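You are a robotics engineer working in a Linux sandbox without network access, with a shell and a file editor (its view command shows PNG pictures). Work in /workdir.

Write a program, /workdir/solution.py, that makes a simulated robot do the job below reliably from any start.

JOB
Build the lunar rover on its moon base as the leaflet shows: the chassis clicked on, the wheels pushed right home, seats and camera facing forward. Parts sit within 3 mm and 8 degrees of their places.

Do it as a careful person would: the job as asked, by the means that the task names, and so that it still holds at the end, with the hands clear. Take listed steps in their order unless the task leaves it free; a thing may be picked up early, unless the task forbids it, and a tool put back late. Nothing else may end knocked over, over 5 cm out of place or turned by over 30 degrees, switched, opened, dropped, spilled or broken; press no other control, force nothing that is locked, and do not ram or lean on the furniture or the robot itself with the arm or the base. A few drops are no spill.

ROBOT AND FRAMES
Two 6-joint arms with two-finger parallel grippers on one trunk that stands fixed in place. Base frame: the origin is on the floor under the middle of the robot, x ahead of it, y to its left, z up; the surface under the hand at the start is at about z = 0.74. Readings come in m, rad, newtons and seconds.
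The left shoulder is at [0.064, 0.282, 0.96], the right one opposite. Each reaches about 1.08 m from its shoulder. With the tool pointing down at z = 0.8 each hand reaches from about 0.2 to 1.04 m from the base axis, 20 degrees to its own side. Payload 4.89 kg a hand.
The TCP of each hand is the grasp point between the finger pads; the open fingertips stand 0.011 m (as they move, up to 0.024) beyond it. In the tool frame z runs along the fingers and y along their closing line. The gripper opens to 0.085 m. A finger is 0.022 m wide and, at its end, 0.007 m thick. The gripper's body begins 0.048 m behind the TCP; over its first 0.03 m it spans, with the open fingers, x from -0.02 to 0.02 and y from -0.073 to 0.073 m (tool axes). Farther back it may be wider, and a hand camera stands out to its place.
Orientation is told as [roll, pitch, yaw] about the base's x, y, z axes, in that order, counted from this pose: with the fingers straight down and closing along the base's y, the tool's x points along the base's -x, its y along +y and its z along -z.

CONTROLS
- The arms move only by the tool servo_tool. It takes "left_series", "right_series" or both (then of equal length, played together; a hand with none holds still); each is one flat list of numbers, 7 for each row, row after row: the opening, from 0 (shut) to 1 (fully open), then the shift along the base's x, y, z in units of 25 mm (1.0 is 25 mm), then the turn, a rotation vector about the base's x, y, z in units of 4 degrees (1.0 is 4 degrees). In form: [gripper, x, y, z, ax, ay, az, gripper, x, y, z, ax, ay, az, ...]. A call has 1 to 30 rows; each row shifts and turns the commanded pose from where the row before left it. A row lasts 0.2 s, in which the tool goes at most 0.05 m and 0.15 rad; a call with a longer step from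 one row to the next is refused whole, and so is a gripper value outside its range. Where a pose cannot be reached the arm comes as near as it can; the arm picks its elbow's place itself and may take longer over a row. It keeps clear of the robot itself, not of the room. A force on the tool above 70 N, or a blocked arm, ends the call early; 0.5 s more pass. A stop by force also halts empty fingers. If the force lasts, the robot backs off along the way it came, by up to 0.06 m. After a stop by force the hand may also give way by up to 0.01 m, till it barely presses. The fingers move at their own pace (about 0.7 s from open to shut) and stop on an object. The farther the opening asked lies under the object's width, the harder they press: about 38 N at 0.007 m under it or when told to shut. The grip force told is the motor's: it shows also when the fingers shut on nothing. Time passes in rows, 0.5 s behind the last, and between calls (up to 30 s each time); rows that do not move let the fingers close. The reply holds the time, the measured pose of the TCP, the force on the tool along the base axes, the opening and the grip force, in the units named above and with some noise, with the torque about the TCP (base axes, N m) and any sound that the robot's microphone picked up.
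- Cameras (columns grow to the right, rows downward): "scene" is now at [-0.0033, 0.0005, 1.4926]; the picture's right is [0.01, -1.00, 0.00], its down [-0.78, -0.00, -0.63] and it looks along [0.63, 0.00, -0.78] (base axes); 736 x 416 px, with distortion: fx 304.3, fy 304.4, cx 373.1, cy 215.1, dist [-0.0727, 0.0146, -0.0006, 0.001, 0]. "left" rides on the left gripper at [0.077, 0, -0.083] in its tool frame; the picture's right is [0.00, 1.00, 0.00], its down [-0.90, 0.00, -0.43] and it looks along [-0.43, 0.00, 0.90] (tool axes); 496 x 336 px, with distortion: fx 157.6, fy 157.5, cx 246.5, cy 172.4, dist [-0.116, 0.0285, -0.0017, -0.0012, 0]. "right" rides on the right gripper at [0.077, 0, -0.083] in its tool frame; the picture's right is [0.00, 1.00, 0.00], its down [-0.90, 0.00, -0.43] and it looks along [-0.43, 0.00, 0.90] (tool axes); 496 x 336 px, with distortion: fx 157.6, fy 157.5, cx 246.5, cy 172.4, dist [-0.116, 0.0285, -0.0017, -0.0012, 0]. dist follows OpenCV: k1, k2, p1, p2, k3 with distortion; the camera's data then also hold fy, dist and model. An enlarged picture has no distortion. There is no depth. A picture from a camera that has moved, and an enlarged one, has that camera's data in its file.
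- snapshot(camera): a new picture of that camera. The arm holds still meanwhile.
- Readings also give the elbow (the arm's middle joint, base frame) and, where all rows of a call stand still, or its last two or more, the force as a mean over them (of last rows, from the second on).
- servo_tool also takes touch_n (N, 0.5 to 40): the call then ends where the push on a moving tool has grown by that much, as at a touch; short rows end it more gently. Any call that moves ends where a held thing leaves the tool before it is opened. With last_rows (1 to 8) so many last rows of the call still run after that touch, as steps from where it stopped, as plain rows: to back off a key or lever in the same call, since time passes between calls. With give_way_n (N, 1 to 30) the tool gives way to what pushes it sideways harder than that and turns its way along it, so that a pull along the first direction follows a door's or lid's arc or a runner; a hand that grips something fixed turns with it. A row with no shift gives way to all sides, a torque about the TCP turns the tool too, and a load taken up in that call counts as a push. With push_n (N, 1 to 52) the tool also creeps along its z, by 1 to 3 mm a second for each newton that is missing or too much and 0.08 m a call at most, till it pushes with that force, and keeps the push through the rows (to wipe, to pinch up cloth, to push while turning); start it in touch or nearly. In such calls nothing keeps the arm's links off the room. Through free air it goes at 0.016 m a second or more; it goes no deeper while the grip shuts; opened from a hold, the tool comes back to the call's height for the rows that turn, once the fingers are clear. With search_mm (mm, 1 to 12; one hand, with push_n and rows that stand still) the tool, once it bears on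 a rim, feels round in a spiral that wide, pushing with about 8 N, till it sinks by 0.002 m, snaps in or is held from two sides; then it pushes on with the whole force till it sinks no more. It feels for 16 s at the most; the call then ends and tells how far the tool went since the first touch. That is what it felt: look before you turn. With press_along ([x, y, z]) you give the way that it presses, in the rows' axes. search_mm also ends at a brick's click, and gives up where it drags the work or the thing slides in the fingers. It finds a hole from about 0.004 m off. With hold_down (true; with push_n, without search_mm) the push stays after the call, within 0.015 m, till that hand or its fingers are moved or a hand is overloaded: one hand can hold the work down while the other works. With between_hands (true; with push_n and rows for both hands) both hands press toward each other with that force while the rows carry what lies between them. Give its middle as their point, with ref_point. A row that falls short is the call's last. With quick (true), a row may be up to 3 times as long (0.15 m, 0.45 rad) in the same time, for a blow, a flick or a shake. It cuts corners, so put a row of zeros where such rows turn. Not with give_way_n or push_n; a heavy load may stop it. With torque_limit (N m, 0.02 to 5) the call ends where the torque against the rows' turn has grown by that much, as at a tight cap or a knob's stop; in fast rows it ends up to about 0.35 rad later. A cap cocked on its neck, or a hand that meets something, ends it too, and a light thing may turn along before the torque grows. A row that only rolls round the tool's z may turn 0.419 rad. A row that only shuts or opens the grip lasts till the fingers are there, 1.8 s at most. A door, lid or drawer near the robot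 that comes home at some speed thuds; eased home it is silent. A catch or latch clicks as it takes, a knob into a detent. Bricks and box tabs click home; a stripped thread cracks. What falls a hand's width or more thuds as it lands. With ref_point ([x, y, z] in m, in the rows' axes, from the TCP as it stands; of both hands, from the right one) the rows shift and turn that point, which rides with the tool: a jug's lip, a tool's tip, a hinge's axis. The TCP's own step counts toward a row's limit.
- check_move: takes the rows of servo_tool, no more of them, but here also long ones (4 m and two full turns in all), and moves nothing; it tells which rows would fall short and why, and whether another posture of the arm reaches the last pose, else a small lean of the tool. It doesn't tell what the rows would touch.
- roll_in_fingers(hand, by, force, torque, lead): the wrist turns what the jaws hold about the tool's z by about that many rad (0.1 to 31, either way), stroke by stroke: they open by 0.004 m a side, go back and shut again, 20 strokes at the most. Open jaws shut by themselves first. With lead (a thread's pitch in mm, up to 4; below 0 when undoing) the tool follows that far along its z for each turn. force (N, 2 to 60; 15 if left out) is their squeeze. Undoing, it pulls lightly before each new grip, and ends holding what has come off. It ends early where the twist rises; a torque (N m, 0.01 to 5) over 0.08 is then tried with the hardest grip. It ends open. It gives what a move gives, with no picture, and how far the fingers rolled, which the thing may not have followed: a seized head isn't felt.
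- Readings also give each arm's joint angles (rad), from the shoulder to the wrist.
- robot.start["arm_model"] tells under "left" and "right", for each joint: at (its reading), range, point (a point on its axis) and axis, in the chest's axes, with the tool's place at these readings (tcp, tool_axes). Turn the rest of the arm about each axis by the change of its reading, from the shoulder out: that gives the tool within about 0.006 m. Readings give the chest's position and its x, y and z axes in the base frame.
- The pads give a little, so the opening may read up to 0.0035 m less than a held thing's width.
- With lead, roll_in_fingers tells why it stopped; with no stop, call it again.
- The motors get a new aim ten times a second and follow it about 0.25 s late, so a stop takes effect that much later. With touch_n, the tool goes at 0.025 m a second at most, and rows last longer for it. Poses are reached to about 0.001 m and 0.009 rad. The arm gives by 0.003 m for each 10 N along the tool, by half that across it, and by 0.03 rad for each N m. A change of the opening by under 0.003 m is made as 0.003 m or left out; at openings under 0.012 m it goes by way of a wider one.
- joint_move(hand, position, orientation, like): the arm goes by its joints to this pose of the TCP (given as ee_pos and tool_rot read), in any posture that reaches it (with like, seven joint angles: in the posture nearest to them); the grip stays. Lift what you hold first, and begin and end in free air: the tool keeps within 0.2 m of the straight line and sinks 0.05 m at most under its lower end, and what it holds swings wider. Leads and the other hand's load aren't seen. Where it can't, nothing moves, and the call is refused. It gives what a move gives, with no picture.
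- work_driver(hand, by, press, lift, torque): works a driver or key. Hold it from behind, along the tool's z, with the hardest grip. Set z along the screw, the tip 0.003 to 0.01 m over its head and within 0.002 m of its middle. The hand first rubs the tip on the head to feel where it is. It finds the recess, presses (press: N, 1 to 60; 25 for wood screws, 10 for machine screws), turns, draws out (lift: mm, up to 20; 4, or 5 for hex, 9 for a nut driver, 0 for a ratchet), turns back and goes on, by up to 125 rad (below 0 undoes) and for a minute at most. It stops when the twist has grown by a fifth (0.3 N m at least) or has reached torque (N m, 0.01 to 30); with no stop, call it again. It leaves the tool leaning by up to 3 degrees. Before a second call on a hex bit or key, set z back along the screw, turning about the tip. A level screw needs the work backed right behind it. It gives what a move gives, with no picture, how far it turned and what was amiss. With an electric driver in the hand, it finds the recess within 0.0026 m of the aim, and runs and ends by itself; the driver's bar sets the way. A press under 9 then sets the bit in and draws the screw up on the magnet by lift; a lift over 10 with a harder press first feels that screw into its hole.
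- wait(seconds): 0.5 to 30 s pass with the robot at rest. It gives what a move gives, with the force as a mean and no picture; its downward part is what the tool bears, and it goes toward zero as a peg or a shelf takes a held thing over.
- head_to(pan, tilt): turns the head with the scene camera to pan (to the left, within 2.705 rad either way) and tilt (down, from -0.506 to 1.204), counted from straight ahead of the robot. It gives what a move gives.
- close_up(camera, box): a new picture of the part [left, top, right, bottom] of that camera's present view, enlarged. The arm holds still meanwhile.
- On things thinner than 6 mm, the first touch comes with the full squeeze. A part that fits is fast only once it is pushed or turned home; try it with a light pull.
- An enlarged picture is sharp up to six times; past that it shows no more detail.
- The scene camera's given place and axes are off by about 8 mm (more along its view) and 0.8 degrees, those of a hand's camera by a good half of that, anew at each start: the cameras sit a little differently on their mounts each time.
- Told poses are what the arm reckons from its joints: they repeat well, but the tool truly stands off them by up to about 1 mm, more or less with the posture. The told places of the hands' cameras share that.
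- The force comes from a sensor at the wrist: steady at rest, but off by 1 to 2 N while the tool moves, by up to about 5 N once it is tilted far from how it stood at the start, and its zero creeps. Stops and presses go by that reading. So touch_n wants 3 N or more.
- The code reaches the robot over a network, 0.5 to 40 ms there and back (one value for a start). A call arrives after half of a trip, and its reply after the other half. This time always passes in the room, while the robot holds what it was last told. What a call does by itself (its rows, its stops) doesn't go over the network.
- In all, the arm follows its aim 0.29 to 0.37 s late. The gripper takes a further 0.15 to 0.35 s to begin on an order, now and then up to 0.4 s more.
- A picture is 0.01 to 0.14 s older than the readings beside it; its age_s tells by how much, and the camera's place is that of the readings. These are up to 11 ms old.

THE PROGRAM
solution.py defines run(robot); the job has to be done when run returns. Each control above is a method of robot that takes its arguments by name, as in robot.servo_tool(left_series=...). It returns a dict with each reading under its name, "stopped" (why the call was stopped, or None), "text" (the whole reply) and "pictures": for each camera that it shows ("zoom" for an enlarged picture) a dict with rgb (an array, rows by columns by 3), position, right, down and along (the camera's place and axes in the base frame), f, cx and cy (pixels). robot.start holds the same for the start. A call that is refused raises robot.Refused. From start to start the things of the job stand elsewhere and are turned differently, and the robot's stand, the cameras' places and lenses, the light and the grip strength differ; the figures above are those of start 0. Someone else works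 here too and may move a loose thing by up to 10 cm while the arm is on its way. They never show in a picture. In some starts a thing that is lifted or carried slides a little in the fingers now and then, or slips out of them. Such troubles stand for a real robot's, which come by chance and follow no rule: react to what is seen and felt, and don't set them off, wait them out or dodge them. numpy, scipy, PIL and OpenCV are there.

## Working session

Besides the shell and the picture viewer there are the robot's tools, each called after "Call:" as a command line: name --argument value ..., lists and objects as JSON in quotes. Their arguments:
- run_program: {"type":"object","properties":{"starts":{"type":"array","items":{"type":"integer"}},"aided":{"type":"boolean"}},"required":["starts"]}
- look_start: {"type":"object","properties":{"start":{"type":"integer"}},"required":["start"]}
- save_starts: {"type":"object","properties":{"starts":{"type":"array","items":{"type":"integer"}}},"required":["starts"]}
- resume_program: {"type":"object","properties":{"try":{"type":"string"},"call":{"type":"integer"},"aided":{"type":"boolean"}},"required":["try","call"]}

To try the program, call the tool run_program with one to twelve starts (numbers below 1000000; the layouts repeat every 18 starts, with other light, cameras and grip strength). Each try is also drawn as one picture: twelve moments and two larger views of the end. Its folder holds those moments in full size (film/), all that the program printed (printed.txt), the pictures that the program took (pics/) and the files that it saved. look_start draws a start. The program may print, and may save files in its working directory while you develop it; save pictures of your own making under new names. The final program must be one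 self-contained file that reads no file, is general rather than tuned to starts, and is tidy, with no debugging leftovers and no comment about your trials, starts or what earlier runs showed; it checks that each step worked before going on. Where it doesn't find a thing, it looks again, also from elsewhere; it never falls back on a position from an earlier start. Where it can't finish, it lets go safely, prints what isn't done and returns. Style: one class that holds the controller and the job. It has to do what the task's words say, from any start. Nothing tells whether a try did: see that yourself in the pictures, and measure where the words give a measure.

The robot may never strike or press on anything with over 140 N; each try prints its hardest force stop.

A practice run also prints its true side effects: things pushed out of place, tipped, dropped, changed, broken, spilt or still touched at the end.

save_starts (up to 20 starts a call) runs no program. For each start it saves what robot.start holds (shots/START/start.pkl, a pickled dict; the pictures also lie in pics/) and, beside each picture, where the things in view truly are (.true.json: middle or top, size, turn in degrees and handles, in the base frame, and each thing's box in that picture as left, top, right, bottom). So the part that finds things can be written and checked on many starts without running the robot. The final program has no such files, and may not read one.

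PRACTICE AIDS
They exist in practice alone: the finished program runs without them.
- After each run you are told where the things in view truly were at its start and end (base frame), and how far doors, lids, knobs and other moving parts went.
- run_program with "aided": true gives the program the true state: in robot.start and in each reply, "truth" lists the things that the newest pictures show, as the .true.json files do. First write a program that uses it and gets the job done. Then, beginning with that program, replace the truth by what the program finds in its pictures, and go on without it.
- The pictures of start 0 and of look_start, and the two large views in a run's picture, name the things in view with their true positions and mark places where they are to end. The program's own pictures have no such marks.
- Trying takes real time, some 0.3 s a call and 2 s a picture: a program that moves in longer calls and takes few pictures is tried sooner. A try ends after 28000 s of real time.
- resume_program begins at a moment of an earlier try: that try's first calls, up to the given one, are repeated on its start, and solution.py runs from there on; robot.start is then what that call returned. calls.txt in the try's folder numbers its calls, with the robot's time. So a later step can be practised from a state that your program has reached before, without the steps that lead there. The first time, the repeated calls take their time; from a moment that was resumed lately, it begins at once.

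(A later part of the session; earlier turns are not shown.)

```bash
cd /workdir/dev; cat job.py
```

```text
from see import *

# ---------------------------------------------------------------- the controller and the job


PARKED = {side: pose(DOWN, (0.4, 0.52 * side, 1.15)) for side in SIDES}
HAND_DOUBT = np.array([0.003, 0.003, 0.006, 0.008, 0.008, 0.008])
SCENE_DOUBT = np.array([0.005, 0.005, 0.012, 0.01, 0.01, 0.01])
PROBES = [(0, 0), (2, 0), (-2, 0), (0, 2), (0, -2), (2, 2), (-2, -2), (2, -2), (-2, 2), (4, 0), (-4, 0)]
NEARBY = 0.035 * np.array([(x, y, 0) for x in range(-3, 4) for y in range(-3, 4) if x * x + y * y < 12])


class RoverBuilder:
    """Builds the rover step by step: it finds each part, grips it gently, pushes it home and checks its place."""

    TRIES = 8

    class Setback(Exception):
        """A step didn't work; a new look and a new try may mend it."""

    def __init__(self, robot):
        self.robot, self.now = robot, robot.start
        self.hands = {side: self.new_hand(name, side) for name, side in (("left", 1), ("right", -1))}
        self.scene_mount = np.eye(4)
        self.mat = self.base = self.leaflet = self.bench = self.table = None
        self.parts = [Record(kind=step.kind, model=MODELS[step.kind], at=None, last=None, views=[], step=None,
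                             merit=0, tried=[], moves=0) for step in STEPS]
        self.mistaken = {kind: [] for kind in SEEN}
        self.calibrated = self.clicked = False

    def new_hand(self, name, side):
        hand = Record(name=name, side=side, opening=OPEN, mount=np.eye(4), lens=self.now["pictures"][name], load=None)
        hand.aim = self.tool(hand)
        hand.eye = inv(hand.aim) @ as_view(hand.lens).told
        return hand

    # ------------------------------------------------------------ what is known

    def built(self):
        return [part for part in self.parts if part.step]

    def loose(self):
        return [part for part in self.parts if part.at is not None and not part.step]

    def missing(self, kind):
        return [part for part in self.parts if part.at is None and part.kind == kind]

    def open_steps(self):
        return [step for step in STEPS if not any(part.step is step for part in self.parts)]

    def things(self, but=None):
        """All that is known to stand on the table."""
        held = [hand.load for hand in self.hands.values()]
        return [thing for thing in (self.mat, self.base, self.leaflet, *self.parts)
                if thing and thing.at is not None and not any(thing is other for other in (but, *held))]

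    def room(self, but=None):
        return surroundings(self.things(but))

    def way_on(self, step):
        return self.base.at[:3, :3] @ step.way

    def move_rover(self, change):
        for thing in (self.base, *self.built()):
            thing.at = change @ thing.at

    def lose(self, part):
        part.last = part.last if part.at is None else centre(part)
        part.at, part.views, part.step = None, [], None

    def disown(self, part):
        """Notes that what was taken for this part is something else."""
        self.mistaken[part.kind].append(centre(part))
        self.lose(part)

    # ------------------------------------------------------------ moving

    def tool(self, hand):
        rot = Rotation.from_euler("xyz", self.now[hand.name + "_tool_rot"]).as_matrix() @ DOWN
        return pose(rot, self.now[hand.name + "_ee_pos"])

    def holds(self, hand):
        return self.now[hand.name + "_finger_force"] > 6 and self.now[hand.name + "_width"] > hand.opening - 1.5 * MM

    def play(self, hand, poses, **options):
        """Leads the tool through these poses, one to a row; tells why it stopped early, if it did."""
        for first in range(0, len(poses), 30):
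            chunk = np.r_[[hand.aim], poses[first:first + 30]]
            self.now = self.robot.servo_tool(**{hand.name + "_series": rows(chunk, hand.opening)}, **options)
            sounds = self.now["text"].partition("heard:")[2]
            self.clicked = "snap" in sounds or self.clicked and "pop" not in sounds
            tool = self.tool(hand)
            ahead, turned = differences(tool, chunk[-1])
            hand.aim = pose(turn(np.clip(turned, -0.005, 0.005)) @ tool[:3, :3],
                            tool[:3, 3] + np.clip(ahead, -0.6 * MM, 0.6 * MM))
            if hand.load and not self.holds(hand):
                part, hand.load = hand.load, None
                part.at = tool @ hand.held
                self.lose(part)
                raise self.Setback(f"the {part.kind} slipped out of the fingers")
            if self.now["stopped"]:
                return self.now["stopped"]
        return None

    def move(self, hand, *stations, slack=3 * MM):
        """Goes through the stations in free air and comes to rest at the last, within the slack."""
        for way in (stations, stations[-1:], stations[-1:]):
            if stop := self.play(hand, np.r_[route(hand.side, [hand.aim, *way]), [way[-1]]]):
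                raise self.Setback(stop)
            missing, turned = (np.abs(d).max() for d in differences(self.tool(hand), way[-1]))
            if missing < 0.8 * MM and turned < 0.008:
                return
        if missing > slack or turned > 10 * slack:
            raise self.Setback(f"the {hand.name} arm falls short of its aim")

    def feel(self, hand, goal, stride, newtons=5, **options):
        """Goes straight toward the goal; tells whether it met something."""
        return bool(self.play(hand, route(hand.side, [hand.aim, goal], stride), touch_n=newtons, **options))

    def reach(self, hand, goal, stride):
        """Feels its way to the goal, once more after a touch; tells whether it got there."""
        return not (self.feel(hand, goal, stride) and self.feel(hand, goal, stride / 2))

    def grip(self, hand, opening):
        if opening != hand.opening:
            hand.opening = opening
            self.play(hand, [hand.aim])

    def travel(self, hand, goal, slack=3 * MM):
        """Goes to a pose over the things on the table, with the other hand out of the way."""
        other = self.hands[-hand.side]
        if not np.allclose(goal, PARKED[hand.side]):
            self.park(other)
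        solids = gripper(hand.opening)
        if hand.load:
            points = carry(hand.held, hand.load.model.points) / MM
            solids.append(box(*zip(points.min(0), points.max(0))))
        stations = passage(self.room(), hand.side, solids, hand.aim, goal) if self.base else [goal]
        self.move(hand, *stations, slack=slack)

    def park(self, hand):
        if np.linalg.norm((hand.aim - PARKED[hand.side])[:3, 3]) > 0.01:
            self.travel(hand, PARKED[hand.side])

    def back_off(self, hand):
        """Opens a little from what is between the fingers, and draws back along them."""
        if hand.load:
            hand.load.at, hand.load.views, hand.load = self.tool(hand) @ hand.held, [], None
        if self.holds(hand):
            self.grip(hand, max(hand.opening + SQUEEZE, self.now[hand.name + "_width"]) + RELEASE_SPARE)
        self.move(hand, hand.aim @ shift(0, 0, -0.045))

    # ------------------------------------------------------------ looking

    def snap(self, hand, point, half_size):
        """An enlarged view of the hand's camera round the point."""
        tool = self.tool(hand)
        direction = carry(inv(tool @ hand.eye @ hand.mount), point[None])[0]
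        frame_box = zoom_box(hand.lens, direction, half_size / np.linalg.norm(direction))
        view = as_view(self.robot.close_up(camera=hand.name, box=frame_box)["pictures"]["zoom"], hand.mount)
        hand.eye += 0.1 * (inv(tool) @ view.told - hand.eye)
        view.tool = view.told @ inv(hand.eye)
        view.hand = [(Record(hulls=[planes(s) for s in fingers(hand.opening)], solids=[]), view.tool)]
        return view

    def closely(self, hand, part):
        return self.snap(hand, centre(part), max(0.045, 2.2 * part.model.size))

    def screen(self, views, things):
        """Tells the views that the fingers and these things may hide something."""
        for view in views:
            view.screens = view.hand + [(t.model, t.at) for t in things
                                        if t.kind != "mat" and shows(view, carry(t.at, t.model.rough.points)).any()]
        return views

    def look(self, hand, point, bearing, dip, distance, half_size):
        """Brings the hand's camera to look at the point, and takes a view."""
        goal = viewpoint(self.room(), hand, point, bearing, dip, distance)
        if goal is None:
            raise self.Setback(f"the {hand.name} hand can't get a view of {point.round(2)}")
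        self.travel(hand, goal, slack=0.03)
        return self.snap(hand, point, half_size)

    def hand_near(self, point):
        return self.hands[1 if point[1] > 0 else -1]

    def scene(self, pan=0.0):
        """A sharp view of the table from the head, with the arms out of the way."""
        for hand in self.hands.values():
            self.park(hand)
        self.now = self.robot.head_to(pan=pan, tilt=0.92)
        lens = self.robot.start["pictures"]["scene"]
        middle, scale = np.array([lens["cx"], lens["cy"]] * 2), lens["f"] / 300
        boxes = [middle + scale * np.array([u - 66, v - 37, u + 66, v + 37])
                 for v in (-62, -2, 58) for u in (-165, -55, 55, 165)]
        tiles = [self.robot.close_up(camera="scene", box=[round(c) for c in b])["pictures"]["zoom"] for b in boxes]
        view = as_view(mosaic(tiles), self.scene_mount)
        view.hand = []
        return view

    def still_there(self, thing, view):
        """Whether a view of the scene shows a thing where it is thought to be."""
        self.screen([view], self.things(but=thing))
        at = fit(thing.model, thing.at, [view], [thing.model.grain, 0.6 * MM], LEVEL)[0]
        return apart(thing.kind, at, thing.at)[0] < 5 * MM and merit(thing.model, at, [view], 0.5 * MM)[0] > 0.45

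    def find_stage(self, view):
        """Finds the mat, the table round it, the leaflet and the base in a view of the scene; tells whether it did."""
        seen = level(view, np.array([0.6, 0, TABLE]), MODELS["mat"].grain)
        pixels = np.argwhere(cues(seen)[8 + CHANNELS.index("mat")].T > 150)
        if len(pixels) < 100:
            return False
        middle = hit_plane(seen, np.median(pixels, 0), TABLE + MAT)
        mat, _ = find_flat("mat", postures([EZ], 3)[60:], *self.screen([view], []), [middle], 0.2, TABLE)
        self.mat = Record(kind="mat", model=MODELS["mat"], at=mat, woodwork=woodwork(view, mat))
        table = np.array([(x, y, -MAT) for x in SIDES for y in (-table_edge(view, mat), 0.33)])
        self.bench, self.table = (carry(mat, table * [half, 1, 1]) for half in (0.56, WALLS + 0.02))
        behind = carry(mat, np.array([(x, 0.27, 0.125) for x in (-0.2, 0, 0.2)]))
        leaflet, score = find_flat("leaflet", LEAFLET_TURNS, view, behind, 0.15, TABLE)
        self.leaflet = Record(kind="leaflet", model=MODELS["leaflet"], at=leaflet) if score > 0.5 else self.leaflet
        if self.calibrated and self.still_there(self.base, view):
            return True
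        places = [*spots(MODELS["base"], *self.screen([view], []), TABLE + MAT, self.bench)[:3], middle]
        places += [centre(self.base)] if self.base else []
        base, score = find_flat("base", postures([EZ], 6, 180), view, places, 0.05, TABLE + MAT)
        if score < 0.45 or not over(self.mat, base[:3, 3]):
            return False
        self.base = self.base or Record(kind="base", model=MODELS["base"], at=base)
        base = base @ pose(turn(np.pi * EZ * (base[:3, 0] @ self.base.at[:3, 0] < 0)))
        way, turned = apart("base", base, self.base.at)
        if way > 4 * MM or turned > 2:
            self.move_rover(base @ inv(self.base.at))
        return True

    def calibrate_hand(self, hand):
        """Finds how the hand's camera sits on its mount, and with it the base's exact place and way round."""
        model, point = self.base.model, centre(self.base)
        views = [self.look(hand, point, bearing * hand.side, dip, distance, 0.175)
                 for bearing, dip, distance in ((-70, 72, 0.3), (0, 55, 0.27), (70, 72, 0.3), (0, 85, 0.23))]
        at, _ = find_flat("base", postures([EZ], 4, 180), views[-1], [point], 0.04, TABLE + MAT)
        posts = self.snap(hand, carry(at, model.middle[None])[0], 0.045)
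        mount, (at,) = calibrate(self.screen(views, []), [(model, at, LEVEL)], [3 * MM, 1.5 * MM, 0], HAND_DOUBT)
        if support(model, at, views, 0)[0] < 0.5:
            raise self.Setback(f"the {hand.name} camera doesn't show the base clearly")
        posts.camera = posts.told @ mount
        ways_round = at @ pose(postures([EZ], 180))
        hand.mount, self.base.at = mount, ways_round[support(model, ways_round, [posts], 0).argmax()]

    def calibrate_scene(self, view):
        """Makes the head's camera agree with the hands' about the base."""
        model, at = self.base.model, self.base.at
        seen, _ = find_flat("base", at[None, :3, :3], view, [centre(self.base)], 0.05, TABLE + MAT, ANYHOW)
        view.camera = at @ inv(seen) @ view.camera
        self.scene_mount, _ = calibrate([view], [(model, at, 0 * ANYHOW)], [MM, 0], SCENE_DOUBT)

    def survey(self, needed=()):
        """Looks the table over from the head: forgets the loose parts that have left their places, and finds them."""
        for pan in (0.0, 0.3, -0.3):
            view = self.scene(pan)
            if self.find_stage(view):
                break
        else:
            raise self.Setback("the base isn't in sight")
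        if not self.calibrated:
            for hand in self.hands.values():
                self.calibrate_hand(hand)
            self.calibrate_scene(view)
            self.calibrated = self.find_stage(view)
        for part in self.loose():
            if not over(self.base, centre(part)) and not self.still_there(part, view):
                self.lose(part)
        self.spot(view, needed, self.bench)

    def spot(self, view, needed, region):
        """Looks in a view for the parts whose places aren't known, and hardest for the kinds that are needed."""
        room, tried, found = self.room(), {kind: [] for kind in SEEN}, {kind: [] for kind in SEEN}
        for kinds, ease, extra in ((SEEN, 0, 2), (SEEN, 0.06, 6), (needed, 0.18, 12)):
            for kind in filter(self.missing, kinds):
                model, missing = MODELS[kind], self.missing(kind)
                self.screen([view], self.things())
                points = list(spots(model, view, TABLE + MAT, region)[:len(missing) + extra])
                if kinds is needed:
                    points += [point for part in missing if part.last is not None for point in part.last + NEARBY]
                for point in points:
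                    floor = ground(room, point)
                    point = hit_plane(view, project(view, point)[0], floor + model.middle[2])
                    if shows(view, point) and not beside(point, tried[kind], 0.5 * model.size):
< truncated lines 288-326 >
...   def searches(self, step):
        """Looks for a step's part in ever more thorough ways, pausing after each."""
        kind, home = step.kind, self.base.at @ step.home
        for part in self.missing(kind):
            if part.last is not None and beside(part.last, [home[:3, 3]], 0.04):
                part.at = home
        yield
        for _ in range(3):
            self.survey([kind])
            yield
        for part in self.loose():
            if not part.views:
                self.examine(part)
        self.mistaken[kind].clear()
        self.survey([kind])
        yield
        last = [part.last for part in self.missing(kind) if part.last is not None]
        tiles = carry(self.mat.at, flat_grid(0.5, 0.2, 0.25))
        for point, bearing in [*itertools.product([*last, centre(self.base)], (-80, 80)), *zip(tiles, [0] * 8)]:
            view = self.look(self.hand_near(point), np.r_[point[:2], TABLE], bearing, 70, 0.3, 0.14)
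            self.spot(view, [kind], self.table)
            yield
        for pan in (-0.5, 0.5, -0.6, 0.6):
            self.spot(self.scene(pan), [kind], self.table)
            yield

    def find(self, step):
        """The loose part, examined, that is to go on in this step."""
        for _ in self.searches(step):
            home = (self.base.at @ step.home)[:3, 3]
            for part in sorted(self.loose(), key=lambda part: np.linalg.norm(centre(part) - home)):
                if part.kind == step.kind and (part.views or self.examine(part)):
                    return part
        raise self.Setback(f"the {step.kind} can't be found")

    def sight_rover(self, views, point):
        """Corrects the rover's place by these views."""
        model = assembly([self.base, *self.built()], point)
        changes = np.concatenate([fit(model, np.eye(4), views, MM * np.array(grains), LEVEL)
                                  for grains in ([0.5], [1, 0.5], [2.5, 1, 0.5])])
        scores = support(model, changes, views, 0.5 * MM)
        if scores.max() < 0.45:
            raise self.Setback("the rover isn't where it was")
        moved = np.linalg.norm(carry(changes, point[None])[:, 0] - point, axis=1)
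        self.move_rover(changes[np.argmax(scores - 12 * moved)])

    def sight_load(self, hand):
        """Finds how the part sits in the fingers now, and where the rover stands from it."""
        model = hand.load.model
        point = carry(self.tool(hand) @ hand.held, model.middle[None])[0] - 0.008 * EZ
        near, wide = (self.snap(hand, point, half_size) for half_size in (max(0.04, 2 * model.size), 0.115))
        at = in_fingers(model, near.tool @ hand.held, *self.screen([near], self.built()))
        if at is None:
            raise self.Setback(f"the {hand.load.kind} sits wrongly in the fingers")
        hand.held = inv(near.tool) @ at
        self.sight_rover(self.screen([near, wide], [Record(kind=hand.load.kind, model=model, at=at)]), point)

    def in_place(self, part, step, views):
        """Whether the views show a part at a step's home."""
        self.screen(views, self.things(but=part))
        return seated(part, self.base.at @ step.home, self.way_on(step), views)

    def review(self):
        """Looks the rover over, and counts as loose again what isn't in its place."""
        point = carry(self.base.at, 0.06 * EZ[None])[0]
        hand = self.hand_near(point)
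        views = [self.look(hand, point, bearing, dip, 0.25, 0.12) for bearing, dip in ((-70, 55), (0, 85), (70, 55))]
        self.sight_rover(self.screen(views, []), point)
        for step in STEPS[:0:-1]:
            for part in self.built():
                if part.step is step and not any(p.step.on == step.name for p in self.built()):
                    part.step = step if self.in_place(part, step, views) else None

    # ------------------------------------------------------------ handling

    def take(self, part, way):
        """Grips a part gently, as planned, and lifts it."""
        hand, model = self.hands[way.side], part.model
        part.tried.append(way.held)
        self.grip(hand, way.width + PICK_SPARE)
        self.travel(hand, way.pick @ shift(0, 0, -0.05))
        views, part.views = self.screen([*part.views, self.closely(hand, part)], self.things(but=part)), []
        at = settle(self.room(but=part), part.kind, fit(model, part.at, views, [MM, 0.5 * MM])[0])
        at, score = realign(model, at, views[-1], 0.2)
        if apart(part.kind, at, part.at)[0] > 4 * MM or score < 0.35:
            raise self.Setback(f"the {part.kind} isn't where it was")
        pick, part.at = at @ inv(part.at) @ way.pick, at
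        if not (self.reach(hand, pick @ shift(0, 0, -0.045), 4 * MM) and self.reach(hand, pick, 3 * MM)):
            raise self.Setback(f"the fingers met something on the way to the {part.kind}")
        self.move(hand, pick)
        self.grip(hand, way.width - SQUEEZE)
        if not self.holds(hand) or self.now[hand.name + "_width"] > way.width + 2 * MM:
            raise self.Setback(f"the fingers didn't close on the {part.kind}")
        view, = self.screen([self.closely(hand, part)], self.things(but=part))
        part.at = view.tool @ shift((inv(view.tool) @ pick)[:3, 3] * [1, 0, 1]) @ way.held
        at, score = realign(model, part.at, view, 0.2)
        hand.load, hand.held = part, inv(view.tool) @ (at if score > 0.4 else part.at)
        self.lift(hand)

    def lift(self, hand):
        """Lifts the held part a little, off its peg or axle if it is on one; lets go of it if it is caught."""
        part = hand.load
        for step in STEPS:
            distance, turned = apart(part.kind, self.tool(hand) @ hand.held, self.base.at @ step.home)
            if step.kind == part.kind and distance < step.depth + 4 * MM and turned < 20:
                self.draw_off(hand, step)
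        if self.feel(hand, shift(0, 0, 0.015) @ hand.aim, 5 * MM, 10):
            self.back_off(hand)
            raise self.Setback(f"the {part.kind} is caught")

    def draw_off(self, hand, step):
        """Draws the held part back till it is clear of its peg or axle; lets go of it if it sticks."""
        for _ in range(5):
            left = step.depth + 4 * MM - self.short(hand, step)
            clear = shift(-left * self.way_on(step)) @ hand.aim
            if left < MM or not self.feel(hand, clear, 2 * MM, 7, give_way_n=2):
                return
        self.back_off(hand)
        raise self.Setback(f"the {step.name} sticks")

    def put_down(self, hand, goal=None):
        """Lowers the held part onto the mat, to the goal pose or else just as it is held, and lets go."""
        if goal is None:
            at = self.tool(hand) @ hand.held
            goal = resting(hand.load.model, at[None, :3, :3], free_spot(self.room(), hand.load.model, at))[0]
        tool = goal @ inv(hand.held)
        self.travel(hand, shift(0, 0, 0.025) @ tool)
        self.feel(hand, shift(0, 0, -0.01) @ tool, 2 * MM, 4)
        self.back_off(hand)

    def drag(self, part, way):
        """Draws a part along the ground, with shut fingertips lightly on its top."""
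        hand = self.hands[way.side]
        self.grip(hand, 0.0)
        self.travel(hand, way.tool @ shift(0, 0, -0.04))
        part.views = []
        if self.feel(hand, shift(0, 0, -6 * MM) @ way.tool, 1.5 * MM, 3):
            self.feel(hand, shift(way.pull - 1.5 * MM * EZ) @ hand.aim, 3 * MM, 10)
            part.at = shift(0.7 * way.pull) @ part.at
        self.back_off(hand)

    def push_on(self, hand, step, home):
        """Brings the held part to its peg or axle and pushes it home (a pose in the base's frame)."""
        def aim(short, aside=(0, 0)):
            way = self.way_on(step)
            tool = shift(-short * way) @ self.base.at @ home @ inv(hand.held)
            first = unit(np.cross(way, tool[:3, 1]))
            return shift(MM * (aside[0] * first + aside[1] * np.cross(way, first))) @ tool

        self.travel(hand, shift(0, 0, 0.04) @ aim(step.depth + 4 * MM))
        self.sight_load(hand)
        self.move(hand, shift(0, 0, 0.035) @ aim(step.depth + 4 * MM))
        if not self.reach(hand, aim(step.depth + 4 * MM), 4 * MM):
            raise self.Setback(f"the {step.name} met something on its way to the rover")
        for aside in PROBES:
            self.sight_load(hand)
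            self.move(hand, aim(step.depth + 2.5 * MM, aside))
            if self.push(hand, step):
                return
            self.draw_off(hand, step)
        raise self.Setback(f"the {step.name} doesn't go home")

    def offset(self, hand, step):
        """The way from the held part to its home."""
        return (self.base.at @ step.home - self.tool(hand) @ hand.held)[:3, 3]

    def short(self, hand, step):
        """How far the held part still has to go along its peg or axle."""
        return self.offset(hand, step) @ self.way_on(step)

    def push(self, hand, step):
        """Pushes the held part on, yielding sideways, till it goes no farther; tells whether it is home."""
        way = self.way_on(step)
        if not self.feel(hand, shift((self.short(hand, step) + 5 * MM) * way) @ hand.aim, 1.2 * MM, 4.5):
            return False
        for _ in range(6):
            before = self.short(hand, step)
            self.play(hand, [hand.aim] * 12, push_n=6.5, press_along=way.tolist(), give_way_n=1)
            if np.linalg.norm(np.cross(self.offset(hand, step), way)) > 6 * MM:
                return False
            if not -step.slack < self.short(hand, step) < before - 0.4 * MM:
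                break
        return abs(self.short(hand, step)) < step.slack

    def click(self, hand):
        """Presses the chassis down with shut fingers till it clicks onto the base."""
        top, spots_x = (0.052, (-0.008, 0.03)) if len(self.built()) <= 5 else (0.082, (-0.026,))
        self.grip(hand, 0.0)
        for x, newtons in itertools.product(spots_x, (30, 45)):
            tools = self.base.at @ pose(postures([EZ], 180) @ DOWN, (x, 0, top + fingertip(0)))
            tool = tools[np.abs(roll(hand.side, tools)).argmin()]
            self.travel(hand, shift(0, 0, 0.02) @ tool)
            if self.feel(hand, shift(0, 0, -0.035) @ tool, 3 * MM):
                self.play(hand, [hand.aim] * 8, push_n=newtons)
                self.clicked |= newtons > 40 and abs((self.tool(hand) - tool)[2, 3]) < 2.5 * MM
            self.move(hand, shift(0, 0, 0.045) @ tool)
            if self.clicked:
                return
        raise self.Setback("the chassis doesn't click")

    # ------------------------------------------------------------ the job

    def make_handy(self, part, room, must):
        """Lays a part down afresh or, if it must, draws it into the open; tells whether it did."""
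        if part.moves > 7:
            return False
        if ways := layings(room, part):
            self.take(part, ways[0])
            self.put_down(self.hands[ways[0].side], ways[0].goal)
        elif must and part.merit > 0.58 and (way := dragging(room, part)):
            self.drag(part, way)
        else:
            return False
        part.tried.clear()
        part.moves += 1
        return True

    def build(self, step):
        """Puts a step's part on the rover, or first moves it so that it can be taken in a way that fits there."""
        part, home = self.find(step), self.base.at @ step.home
        if apart(part.kind, part.at, home)[0] < 6 * MM and self.in_place(part, step, part.views):
            part.at, part.views, part.step = home, [], step
            return
        if len(part.tried) > 4:
            part.tried.clear()
            self.disown(part)
            return
        for other in self.loose():
            gap = np.linalg.norm(centre(other) - centre(part)) - 1.6 * (other.model.size + part.model.size)
            if not other.views and gap < 0.03 and not self.examine(other):
                self.survey()
                return
        room = self.room(but=part)
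        run_up = -(step.depth + 5 * MM) * self.way_on(step)
        ways = transfers(room, part, equals(part.kind, home), run_up)
        if (not ways or ways[0].cost > 6 and not part.moves) and self.make_handy(part, room, not ways):
            return
        if not ways:
            self.disown(part)
            raise self.Setback(f"the {part.kind} can't be gripped where it lies")
        hand = self.hands[ways[0].side]
        goal = inv(self.base.at) @ ways[0].goal
        self.take(part, ways[0])
        self.push_on(hand, step, goal)
        self.back_off(hand)
        part.at, part.step = self.base.at @ step.home, step
        try:
            views = self.screen([self.closely(hand, part), self.snap(hand, centre(part), 0.13)], [])
            self.sight_rover(views, centre(part))
            if not self.in_place(part, step, views[:1]):
                raise self.Setback(f"the {step.name} isn't in its place")
        except self.Setback:
            part.step = None
            raise
        part.tried.clear()

    def let_go(self):
        """Puts down what is held, and draws the hands back from what they are near."""
        for hand in self.hands.values():
            if hand.load:
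                self.lift(hand)
                self.put_down(hand)
            elif self.base and clearance(self.room(), gripper(hand.opening), hand.aim[None])[0] < 0.012:
                self.back_off(hand)

    def work(self):
        """Goes through the leaflet's steps, and after a setback looks everything over before it goes on."""
        self.let_go()
        self.survey()
        if self.built() and all(part.at is not None for part in self.parts):
            self.review()
        while True:
            if self.built() and not self.clicked:
                self.click(self.hand_near(centre(self.base)))
            if not self.open_steps():
                break
            self.build(self.open_steps()[0])
        self.review()
        if self.open_steps():
            raise self.Setback(f"the {self.open_steps()[0].name} has left its place")

    def run(self):
        """Works till the rover is built or one step has failed too often; then clears the hands and reports."""
        troubles, setbacks = (self.Setback, self.robot.Refused, ValueError), collections.Counter()
        while self.TRIES not in setbacks.values():
            try:
                self.work()
                break
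            except troubles as trouble:
                print("Setback:", trouble)
                setbacks[len(self.built())] += 1
        for _ in range(3):
            with contextlib.suppress(*troubles):
                self.let_go()
                for hand in self.hands.values():
                    self.park(hand)
                break
        undone = [step.name for step in self.open_steps()] + ["the chassis' click"] * (not self.clicked)
        print("Not done: " + ", ".join(undone) if undone else "The rover is built.")


def run(robot):
    RoverBuilder(robot).run()
```

```bash
cd /workdir/dev; sed -n 283,330p job.py; cat see.py
```

```text
                    points += [point for part in missing if part.last is not None for point in part.last + NEARBY]
                for point in points:
                    floor = ground(room, point)
                    point = hit_plane(view, project(view, point)[0], floor + model.middle[2])
                    if shows(view, point) and not beside(point, tried[kind], 0.5 * model.size):
                        tried[kind].append(point)
                        found[kind].append(locate(room, kind, [view], point, max(model.size, 0.02), [floor]))
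                for sighting in sorted(found[kind], key=lambda sighting: -sighting.merit):
                    taken = self.mistaken[kind] + [centre(part) for part in self.loose()]
                    vacant = not beside(centre(sighting), taken, 0.022) and not clashes(sighting, self.built())
                    if missing and vacant and within(region, centre(sighting)) and sighting.merit > SEEN[kind] - ease:
                        missing.pop().at = sighting.at

    def examine(self, part):
        """Looks at a loose part closely; tells whether it is there, about where it was thought to be."""
        point, room, views = centre(part), self.room(but=part), []
        hand, on_base = self.hand_near(point), over(self.base, point)
        floors, guesses = [ground(room, point) - 2 * MM], [part.at]
        if on_base:
            homes = [self.base.at @ step.home for step in self.open_steps() if step.kind == part.kind]
            floors = [*(ground(room, point) + MM * np.arange(0, 65, 16)), homes[0][2, 3]]
            guesses += homes
        for bearing, dip in ((-45, 57), (45, 57), (0, 40), (110, 55), (-110, 55)):
            try:
                views.append(self.look(hand, point, bearing * hand.side, dip, 0.22, max(0.06, 2.2 * part.model.size)))
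            except self.Setback:
                self.disown(part)
                raise
            if len(views) > 1:
                self.screen(views, self.things(but=part))
                found = locate(room, part.kind, views, point, 0.03 if on_base else 0.02, floors, guesses)
                if found.merit < 0.35 or found.lead > 0.07:
                    break
        rivals = [locate(room, kind, views, point, 0.025, floors[:1]).merit for kind in LOOKALIKES.get(part.kind, [])
                  if found.merit < 0.75 and any(step.kind == kind for step in self.open_steps())]
        for view in views:
            view.levels.clear()
        if found.merit < max([0.45, *rivals]) or clashes(found, self.built()):
            self.disown(part)
            return False
        part.at, part.views, part.merit = found.at, views, found.merit
        return True

    def searches(self, step):
        """Looks for a step's part in ever more thorough ways, pausing after each."""
        kind, home = step.kind, self.base.at @ step.home
        for part in self.missing(kind):
            if part.last is not None and beside(part.last, [home[:3, 3]], 0.04):
from plan import *

# ---------------------------------------------------------------- finding the kit's things

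def centre(thing):
    return carry(thing.at, thing.model.middle[None])[0]


def beside(point, others, distance):
    return any(np.linalg.norm((other - point)[:2]) < distance for other in others)


def within(region, point):
    return cv2.pointPolygonTest(cv2.convexHull(np.float32(region[:, :2])), tuple(point[:2]), False) > 0


def apart(kind, poses, other):
    """How far (m) and by how many degrees the poses of a part differ from another, its symmetry apart."""
    tipped, turned = (angle(poses[..., :3, k], other[:3, k]) for k in (2, 0))
    if kind == "wheel":
        tipped = np.minimum(tipped, 180 - tipped)
    turned = {1: turned, 2: np.minimum(turned, 180 - turned)}.get(len(SAME[kind]), 0)
    return np.linalg.norm(poses[..., :3, 3] - other[:3, 3], axis=-1), np.maximum(tipped, turned)


def distinct(kind, poses, scores, count):
    """The best poses and their scores, without those that nearly repeat a better one."""
    kept = []
    for k in np.argsort(-scores):
        way, turned = apart(kind, poses[kept], poses[k])
        if len(kept) < count and ((way > 2 * MM) | (turned > 10)).all():
            kept.append(k)
    return poses[kept], scores[kept]


def unrest(room, model, poses):
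    """A penalty for poses that are sunk into the ground or, off the base, float over it."""
    points = carry(poses, model.rough.points)
    sunk = (ground(room, points, -3 * MM) - points[..., 2]).max(1)
    afloat = (points[..., 2] - ground(room, points, 3 * MM)).min(1) * ~over(room.slabs[-1], points).any(1)
    return 0.03 * np.clip(np.maximum(sunk, afloat) / MM - 1.5, 0, 4)


def clashes(sighting, things):
    """Whether a good deal of what was sighted would lie within these things."""
    points = carry(sighting.at, sighting.model.rough.points)
    return sum(inside(t.model.hulls, carry(inv(t.at), points), MM).mean() for t in things) > 0.25


def locate(room, kind, views, point, radius, floors, guesses=()):
    """A part's best pose near the point: at, its merit, and its lead over the best that is turned otherwise."""
    model, lone = MODELS[kind], len(views) == 1
    ways = np.diag([1, 1, 0.3, 0.7, 0.7, 1]) if lone else ANYHOW
    poses = np.concatenate([search(model, TURNS[kind], view, point, radius, floor, 24 if lone else 40 // len(floors))
                            for view in views for floor in floors] + [np.reshape(guesses, (-1, 4, 4))])
    poses = fit(model.rough, poses, views, [model.grain] if lone else [1.6 * model.grain, model.grain], ways)
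    poses, _ = distinct(kind, poses, merit(model, poses, views, 0.7 * model.grain), 5 if lone else 10)
    poses = fit(model, poses, views, [0.7 * model.grain, 0.5 * MM][:len(views)], ways)
    scores = merit(model, poses, views, 0.5 * MM) - unrest(room, model, poses) * (0.3 if lone else 1)
    poses, scores = distinct(kind, poses, scores + 0.03 * (poses[:, 2, 2] > 0.9) * lone, 10)
    rivals = scores[apart(kind, poses, poses[0])[1] > 30]
    return Record(kind=kind, model=model, at=poses[0], merit=scores[0], lead=scores[0] - rivals.max(initial=0))


def find_flat(kind, turns, view, points, radius, floor, ways=LEVEL):
    """The best pose of the mat, the base or the leaflet near one of the points, and its merit."""
    model = MODELS[kind]
    poses = np.concatenate([search(model, turns, view, point, radius, floor, 4) for point in points])
    poses = fit(model, poses, [view], [model.grain, model.grain / 3], ways)
    scores = merit(model, poses, [view], model.grain / 3)
    return poses[scores.argmax()], scores.max()


def settle(room, kind, at):
    """A loose part's pose, put right by what follows from its resting on the ground, where it nearly does."""
    model, up = MODELS[kind], at[2, :3]
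    exact = unit(up * (np.abs(up) > 0.05))
    if np.abs(exact).max() > 0.999 or kind == "wheel":
        at = at @ shift(model.middle) @ pose(turn(np.cross(exact, up))) @ shift(-model.middle)
    points = carry(at, model.points)
    least, most = ((ground(room, points, margin) - points[:, 2]).max() for margin in (-3 * MM, 3 * MM))
    rise = np.clip(0, least, most)
    return shift(0, 0, rise * (abs(rise) < 2.5 * MM)) @ at


def sideways(model, at, view, upward=1.0):
    """The two shifts that move a thing across the view's line of sight; upward weighs their part along z."""
    sight = unit(carry(at, model.middle[None])[0] - view.camera[:3, 3])
    right = unit(np.cross(view.camera[:3, 1], sight))
    return np.pad(unit(np.array([right, np.cross(sight, right)]) * [1, 1, upward]), ((0, 0), (0, 3)))


def realign(model, at, view, upward=1.0):
    """The pose shifted a little, to where one view shows the thing, and its support there."""
    poses = np.concatenate([fit(model, at, [view], grains, sideways(model, at, view, upward))
                            for grains in ([0.4 * MM], [0.8 * MM, 0.4 * MM])])
    scores = support(model, poses, [view], 0.4 * MM)
    return poses[scores.argmax()], scores.max()


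def in_fingers(model, at, view):
    """A held part's pose from a view, given the pose that it should have; None if the view doesn't show it.

    One view tells distance poorly, so the plainest account wins: it sits as before, it has slid down, or else.
    """
    across = view.tool[:3, 1]
    down = unit(across * across[2] - EZ)
    pads, grains = (view.tool @ shift(0, 0, 0.012))[:3, 3], [0.8 * MM, 0.4 * MM]
    lower = [shift(drop * MM * down) for drop in (0, 3, 6, 10, 14)]
    tipped = [shift(pads) @ pose(turn(tilt * across)) @ shift(-pads) for tilt in (0, -0.2, 0.2, -0.45, 0.45)]
    poses = np.concatenate([
        [realign(model, at, view)[0]],
        fit(model, lower @ at, [view], grains, np.pad([across, down], ((0, 0), (0, 3)))),
        fit(model, [low @ tip @ at for low in lower[::2] for tip in tipped], [view], grains)])
    scores = support(model, poses, [view], 0.4 * MM)
    middles = carry(np.r_[poses, [at]], model.middle[None])[:, 0]
    moves, sight = middles[:-1] - middles[-1], unit(middles[-1] - view.camera[:3, 3])
    moved, turned = np.linalg.norm(moves, axis=1), np.degrees(np.linalg.norm(differences(at, poses)[1], axis=1))
    doubts = 0.2 + 40 * np.maximum(np.abs(moves @ sight) - 1.5 * MM, 0) + 0.015 * np.maximum(turned - 7, 0)
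    doubts[:1 + len(lower)] = [0.2 * (moved[0] > 0.8 * MM)] + [0.04] * len(lower)
    doubts += 3 * moved
    best = np.argmax(scores - doubts)
    return poses[best] if scores[best] > 0.28 else None


def seated(part, home, way, views):
    """Whether the views show a part at its home, and not short of it along its way on, nor turned round."""
    starts = shift(-np.outer([0, 2.5, 5, 7.5], way) * MM) @ home
    poses = np.r_[[home], fit(part.model, starts, views, [0.8 * MM], [np.r_[way, 0, 0, 0]]), [home @ pose(turn(np.pi * EZ))]]
    off, turned = apart(part.kind, poses, home)
    there = (off < 2 * MM) & (turned < 90)
    scores = support(part.model, poses, views, 0.8 * MM)
    return scores[there].max() > max(0.35, scores[~there].max(initial=0) - 0.04)


def shows(view, point):
    return (np.abs(project(view, point)[0] / view.rgb.shape[1::-1] - 0.5) < 0.48).all(-1)


def assembly(things, focus):
    """One model of the things as they stand, in the robot's frame."""
    whole = {key: np.concatenate([getattr(t.model, key) @ t.at[:3, :3].T for t in things])
             for key in ("tangent", "face_a", "face_b")}
    whole |= {key: np.concatenate([getattr(t.model, key) for t in things]) for key in ("rounding", "limb")}
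    hulls, owner = [], []
    for t in things:
        owner += list(np.where(t.model.owner < 0, -1, t.model.owner + len(hulls)))
        hulls += [(n @ t.at[:3, :3].T, d + n @ t.at[:3, :3].T @ t.at[:3, 3]) for n, d in t.model.hulls]
    return Record(**whole, point=np.concatenate([carry(t.at, t.model.point) for t in things]), hulls=hulls,
                  owner=np.array(owner), middle=focus, size=0.05, round=False)


def zoom_box(lens, direction, half_angle):
    """The box of a camera's plain picture round a direction (camera's frame), this high to either side."""
    size = np.array(lens["rgb"].shape[1::-1])
    x = direction[:2] / direction[2]
    middle = (lens["cx"], lens["cy"]) + lens["f"] * x * (1 + lens["dist"][0] * (x @ x) + lens["dist"][1] * (x @ x) ** 2)
    half = size / size[1] * np.clip(lens["f"] * half_angle, size[1] / 12, size[1] / 2.2)
    middle = np.clip(middle, half, size - half)
    return [round(c) for c in (*(middle - half), *(middle + half))]
```

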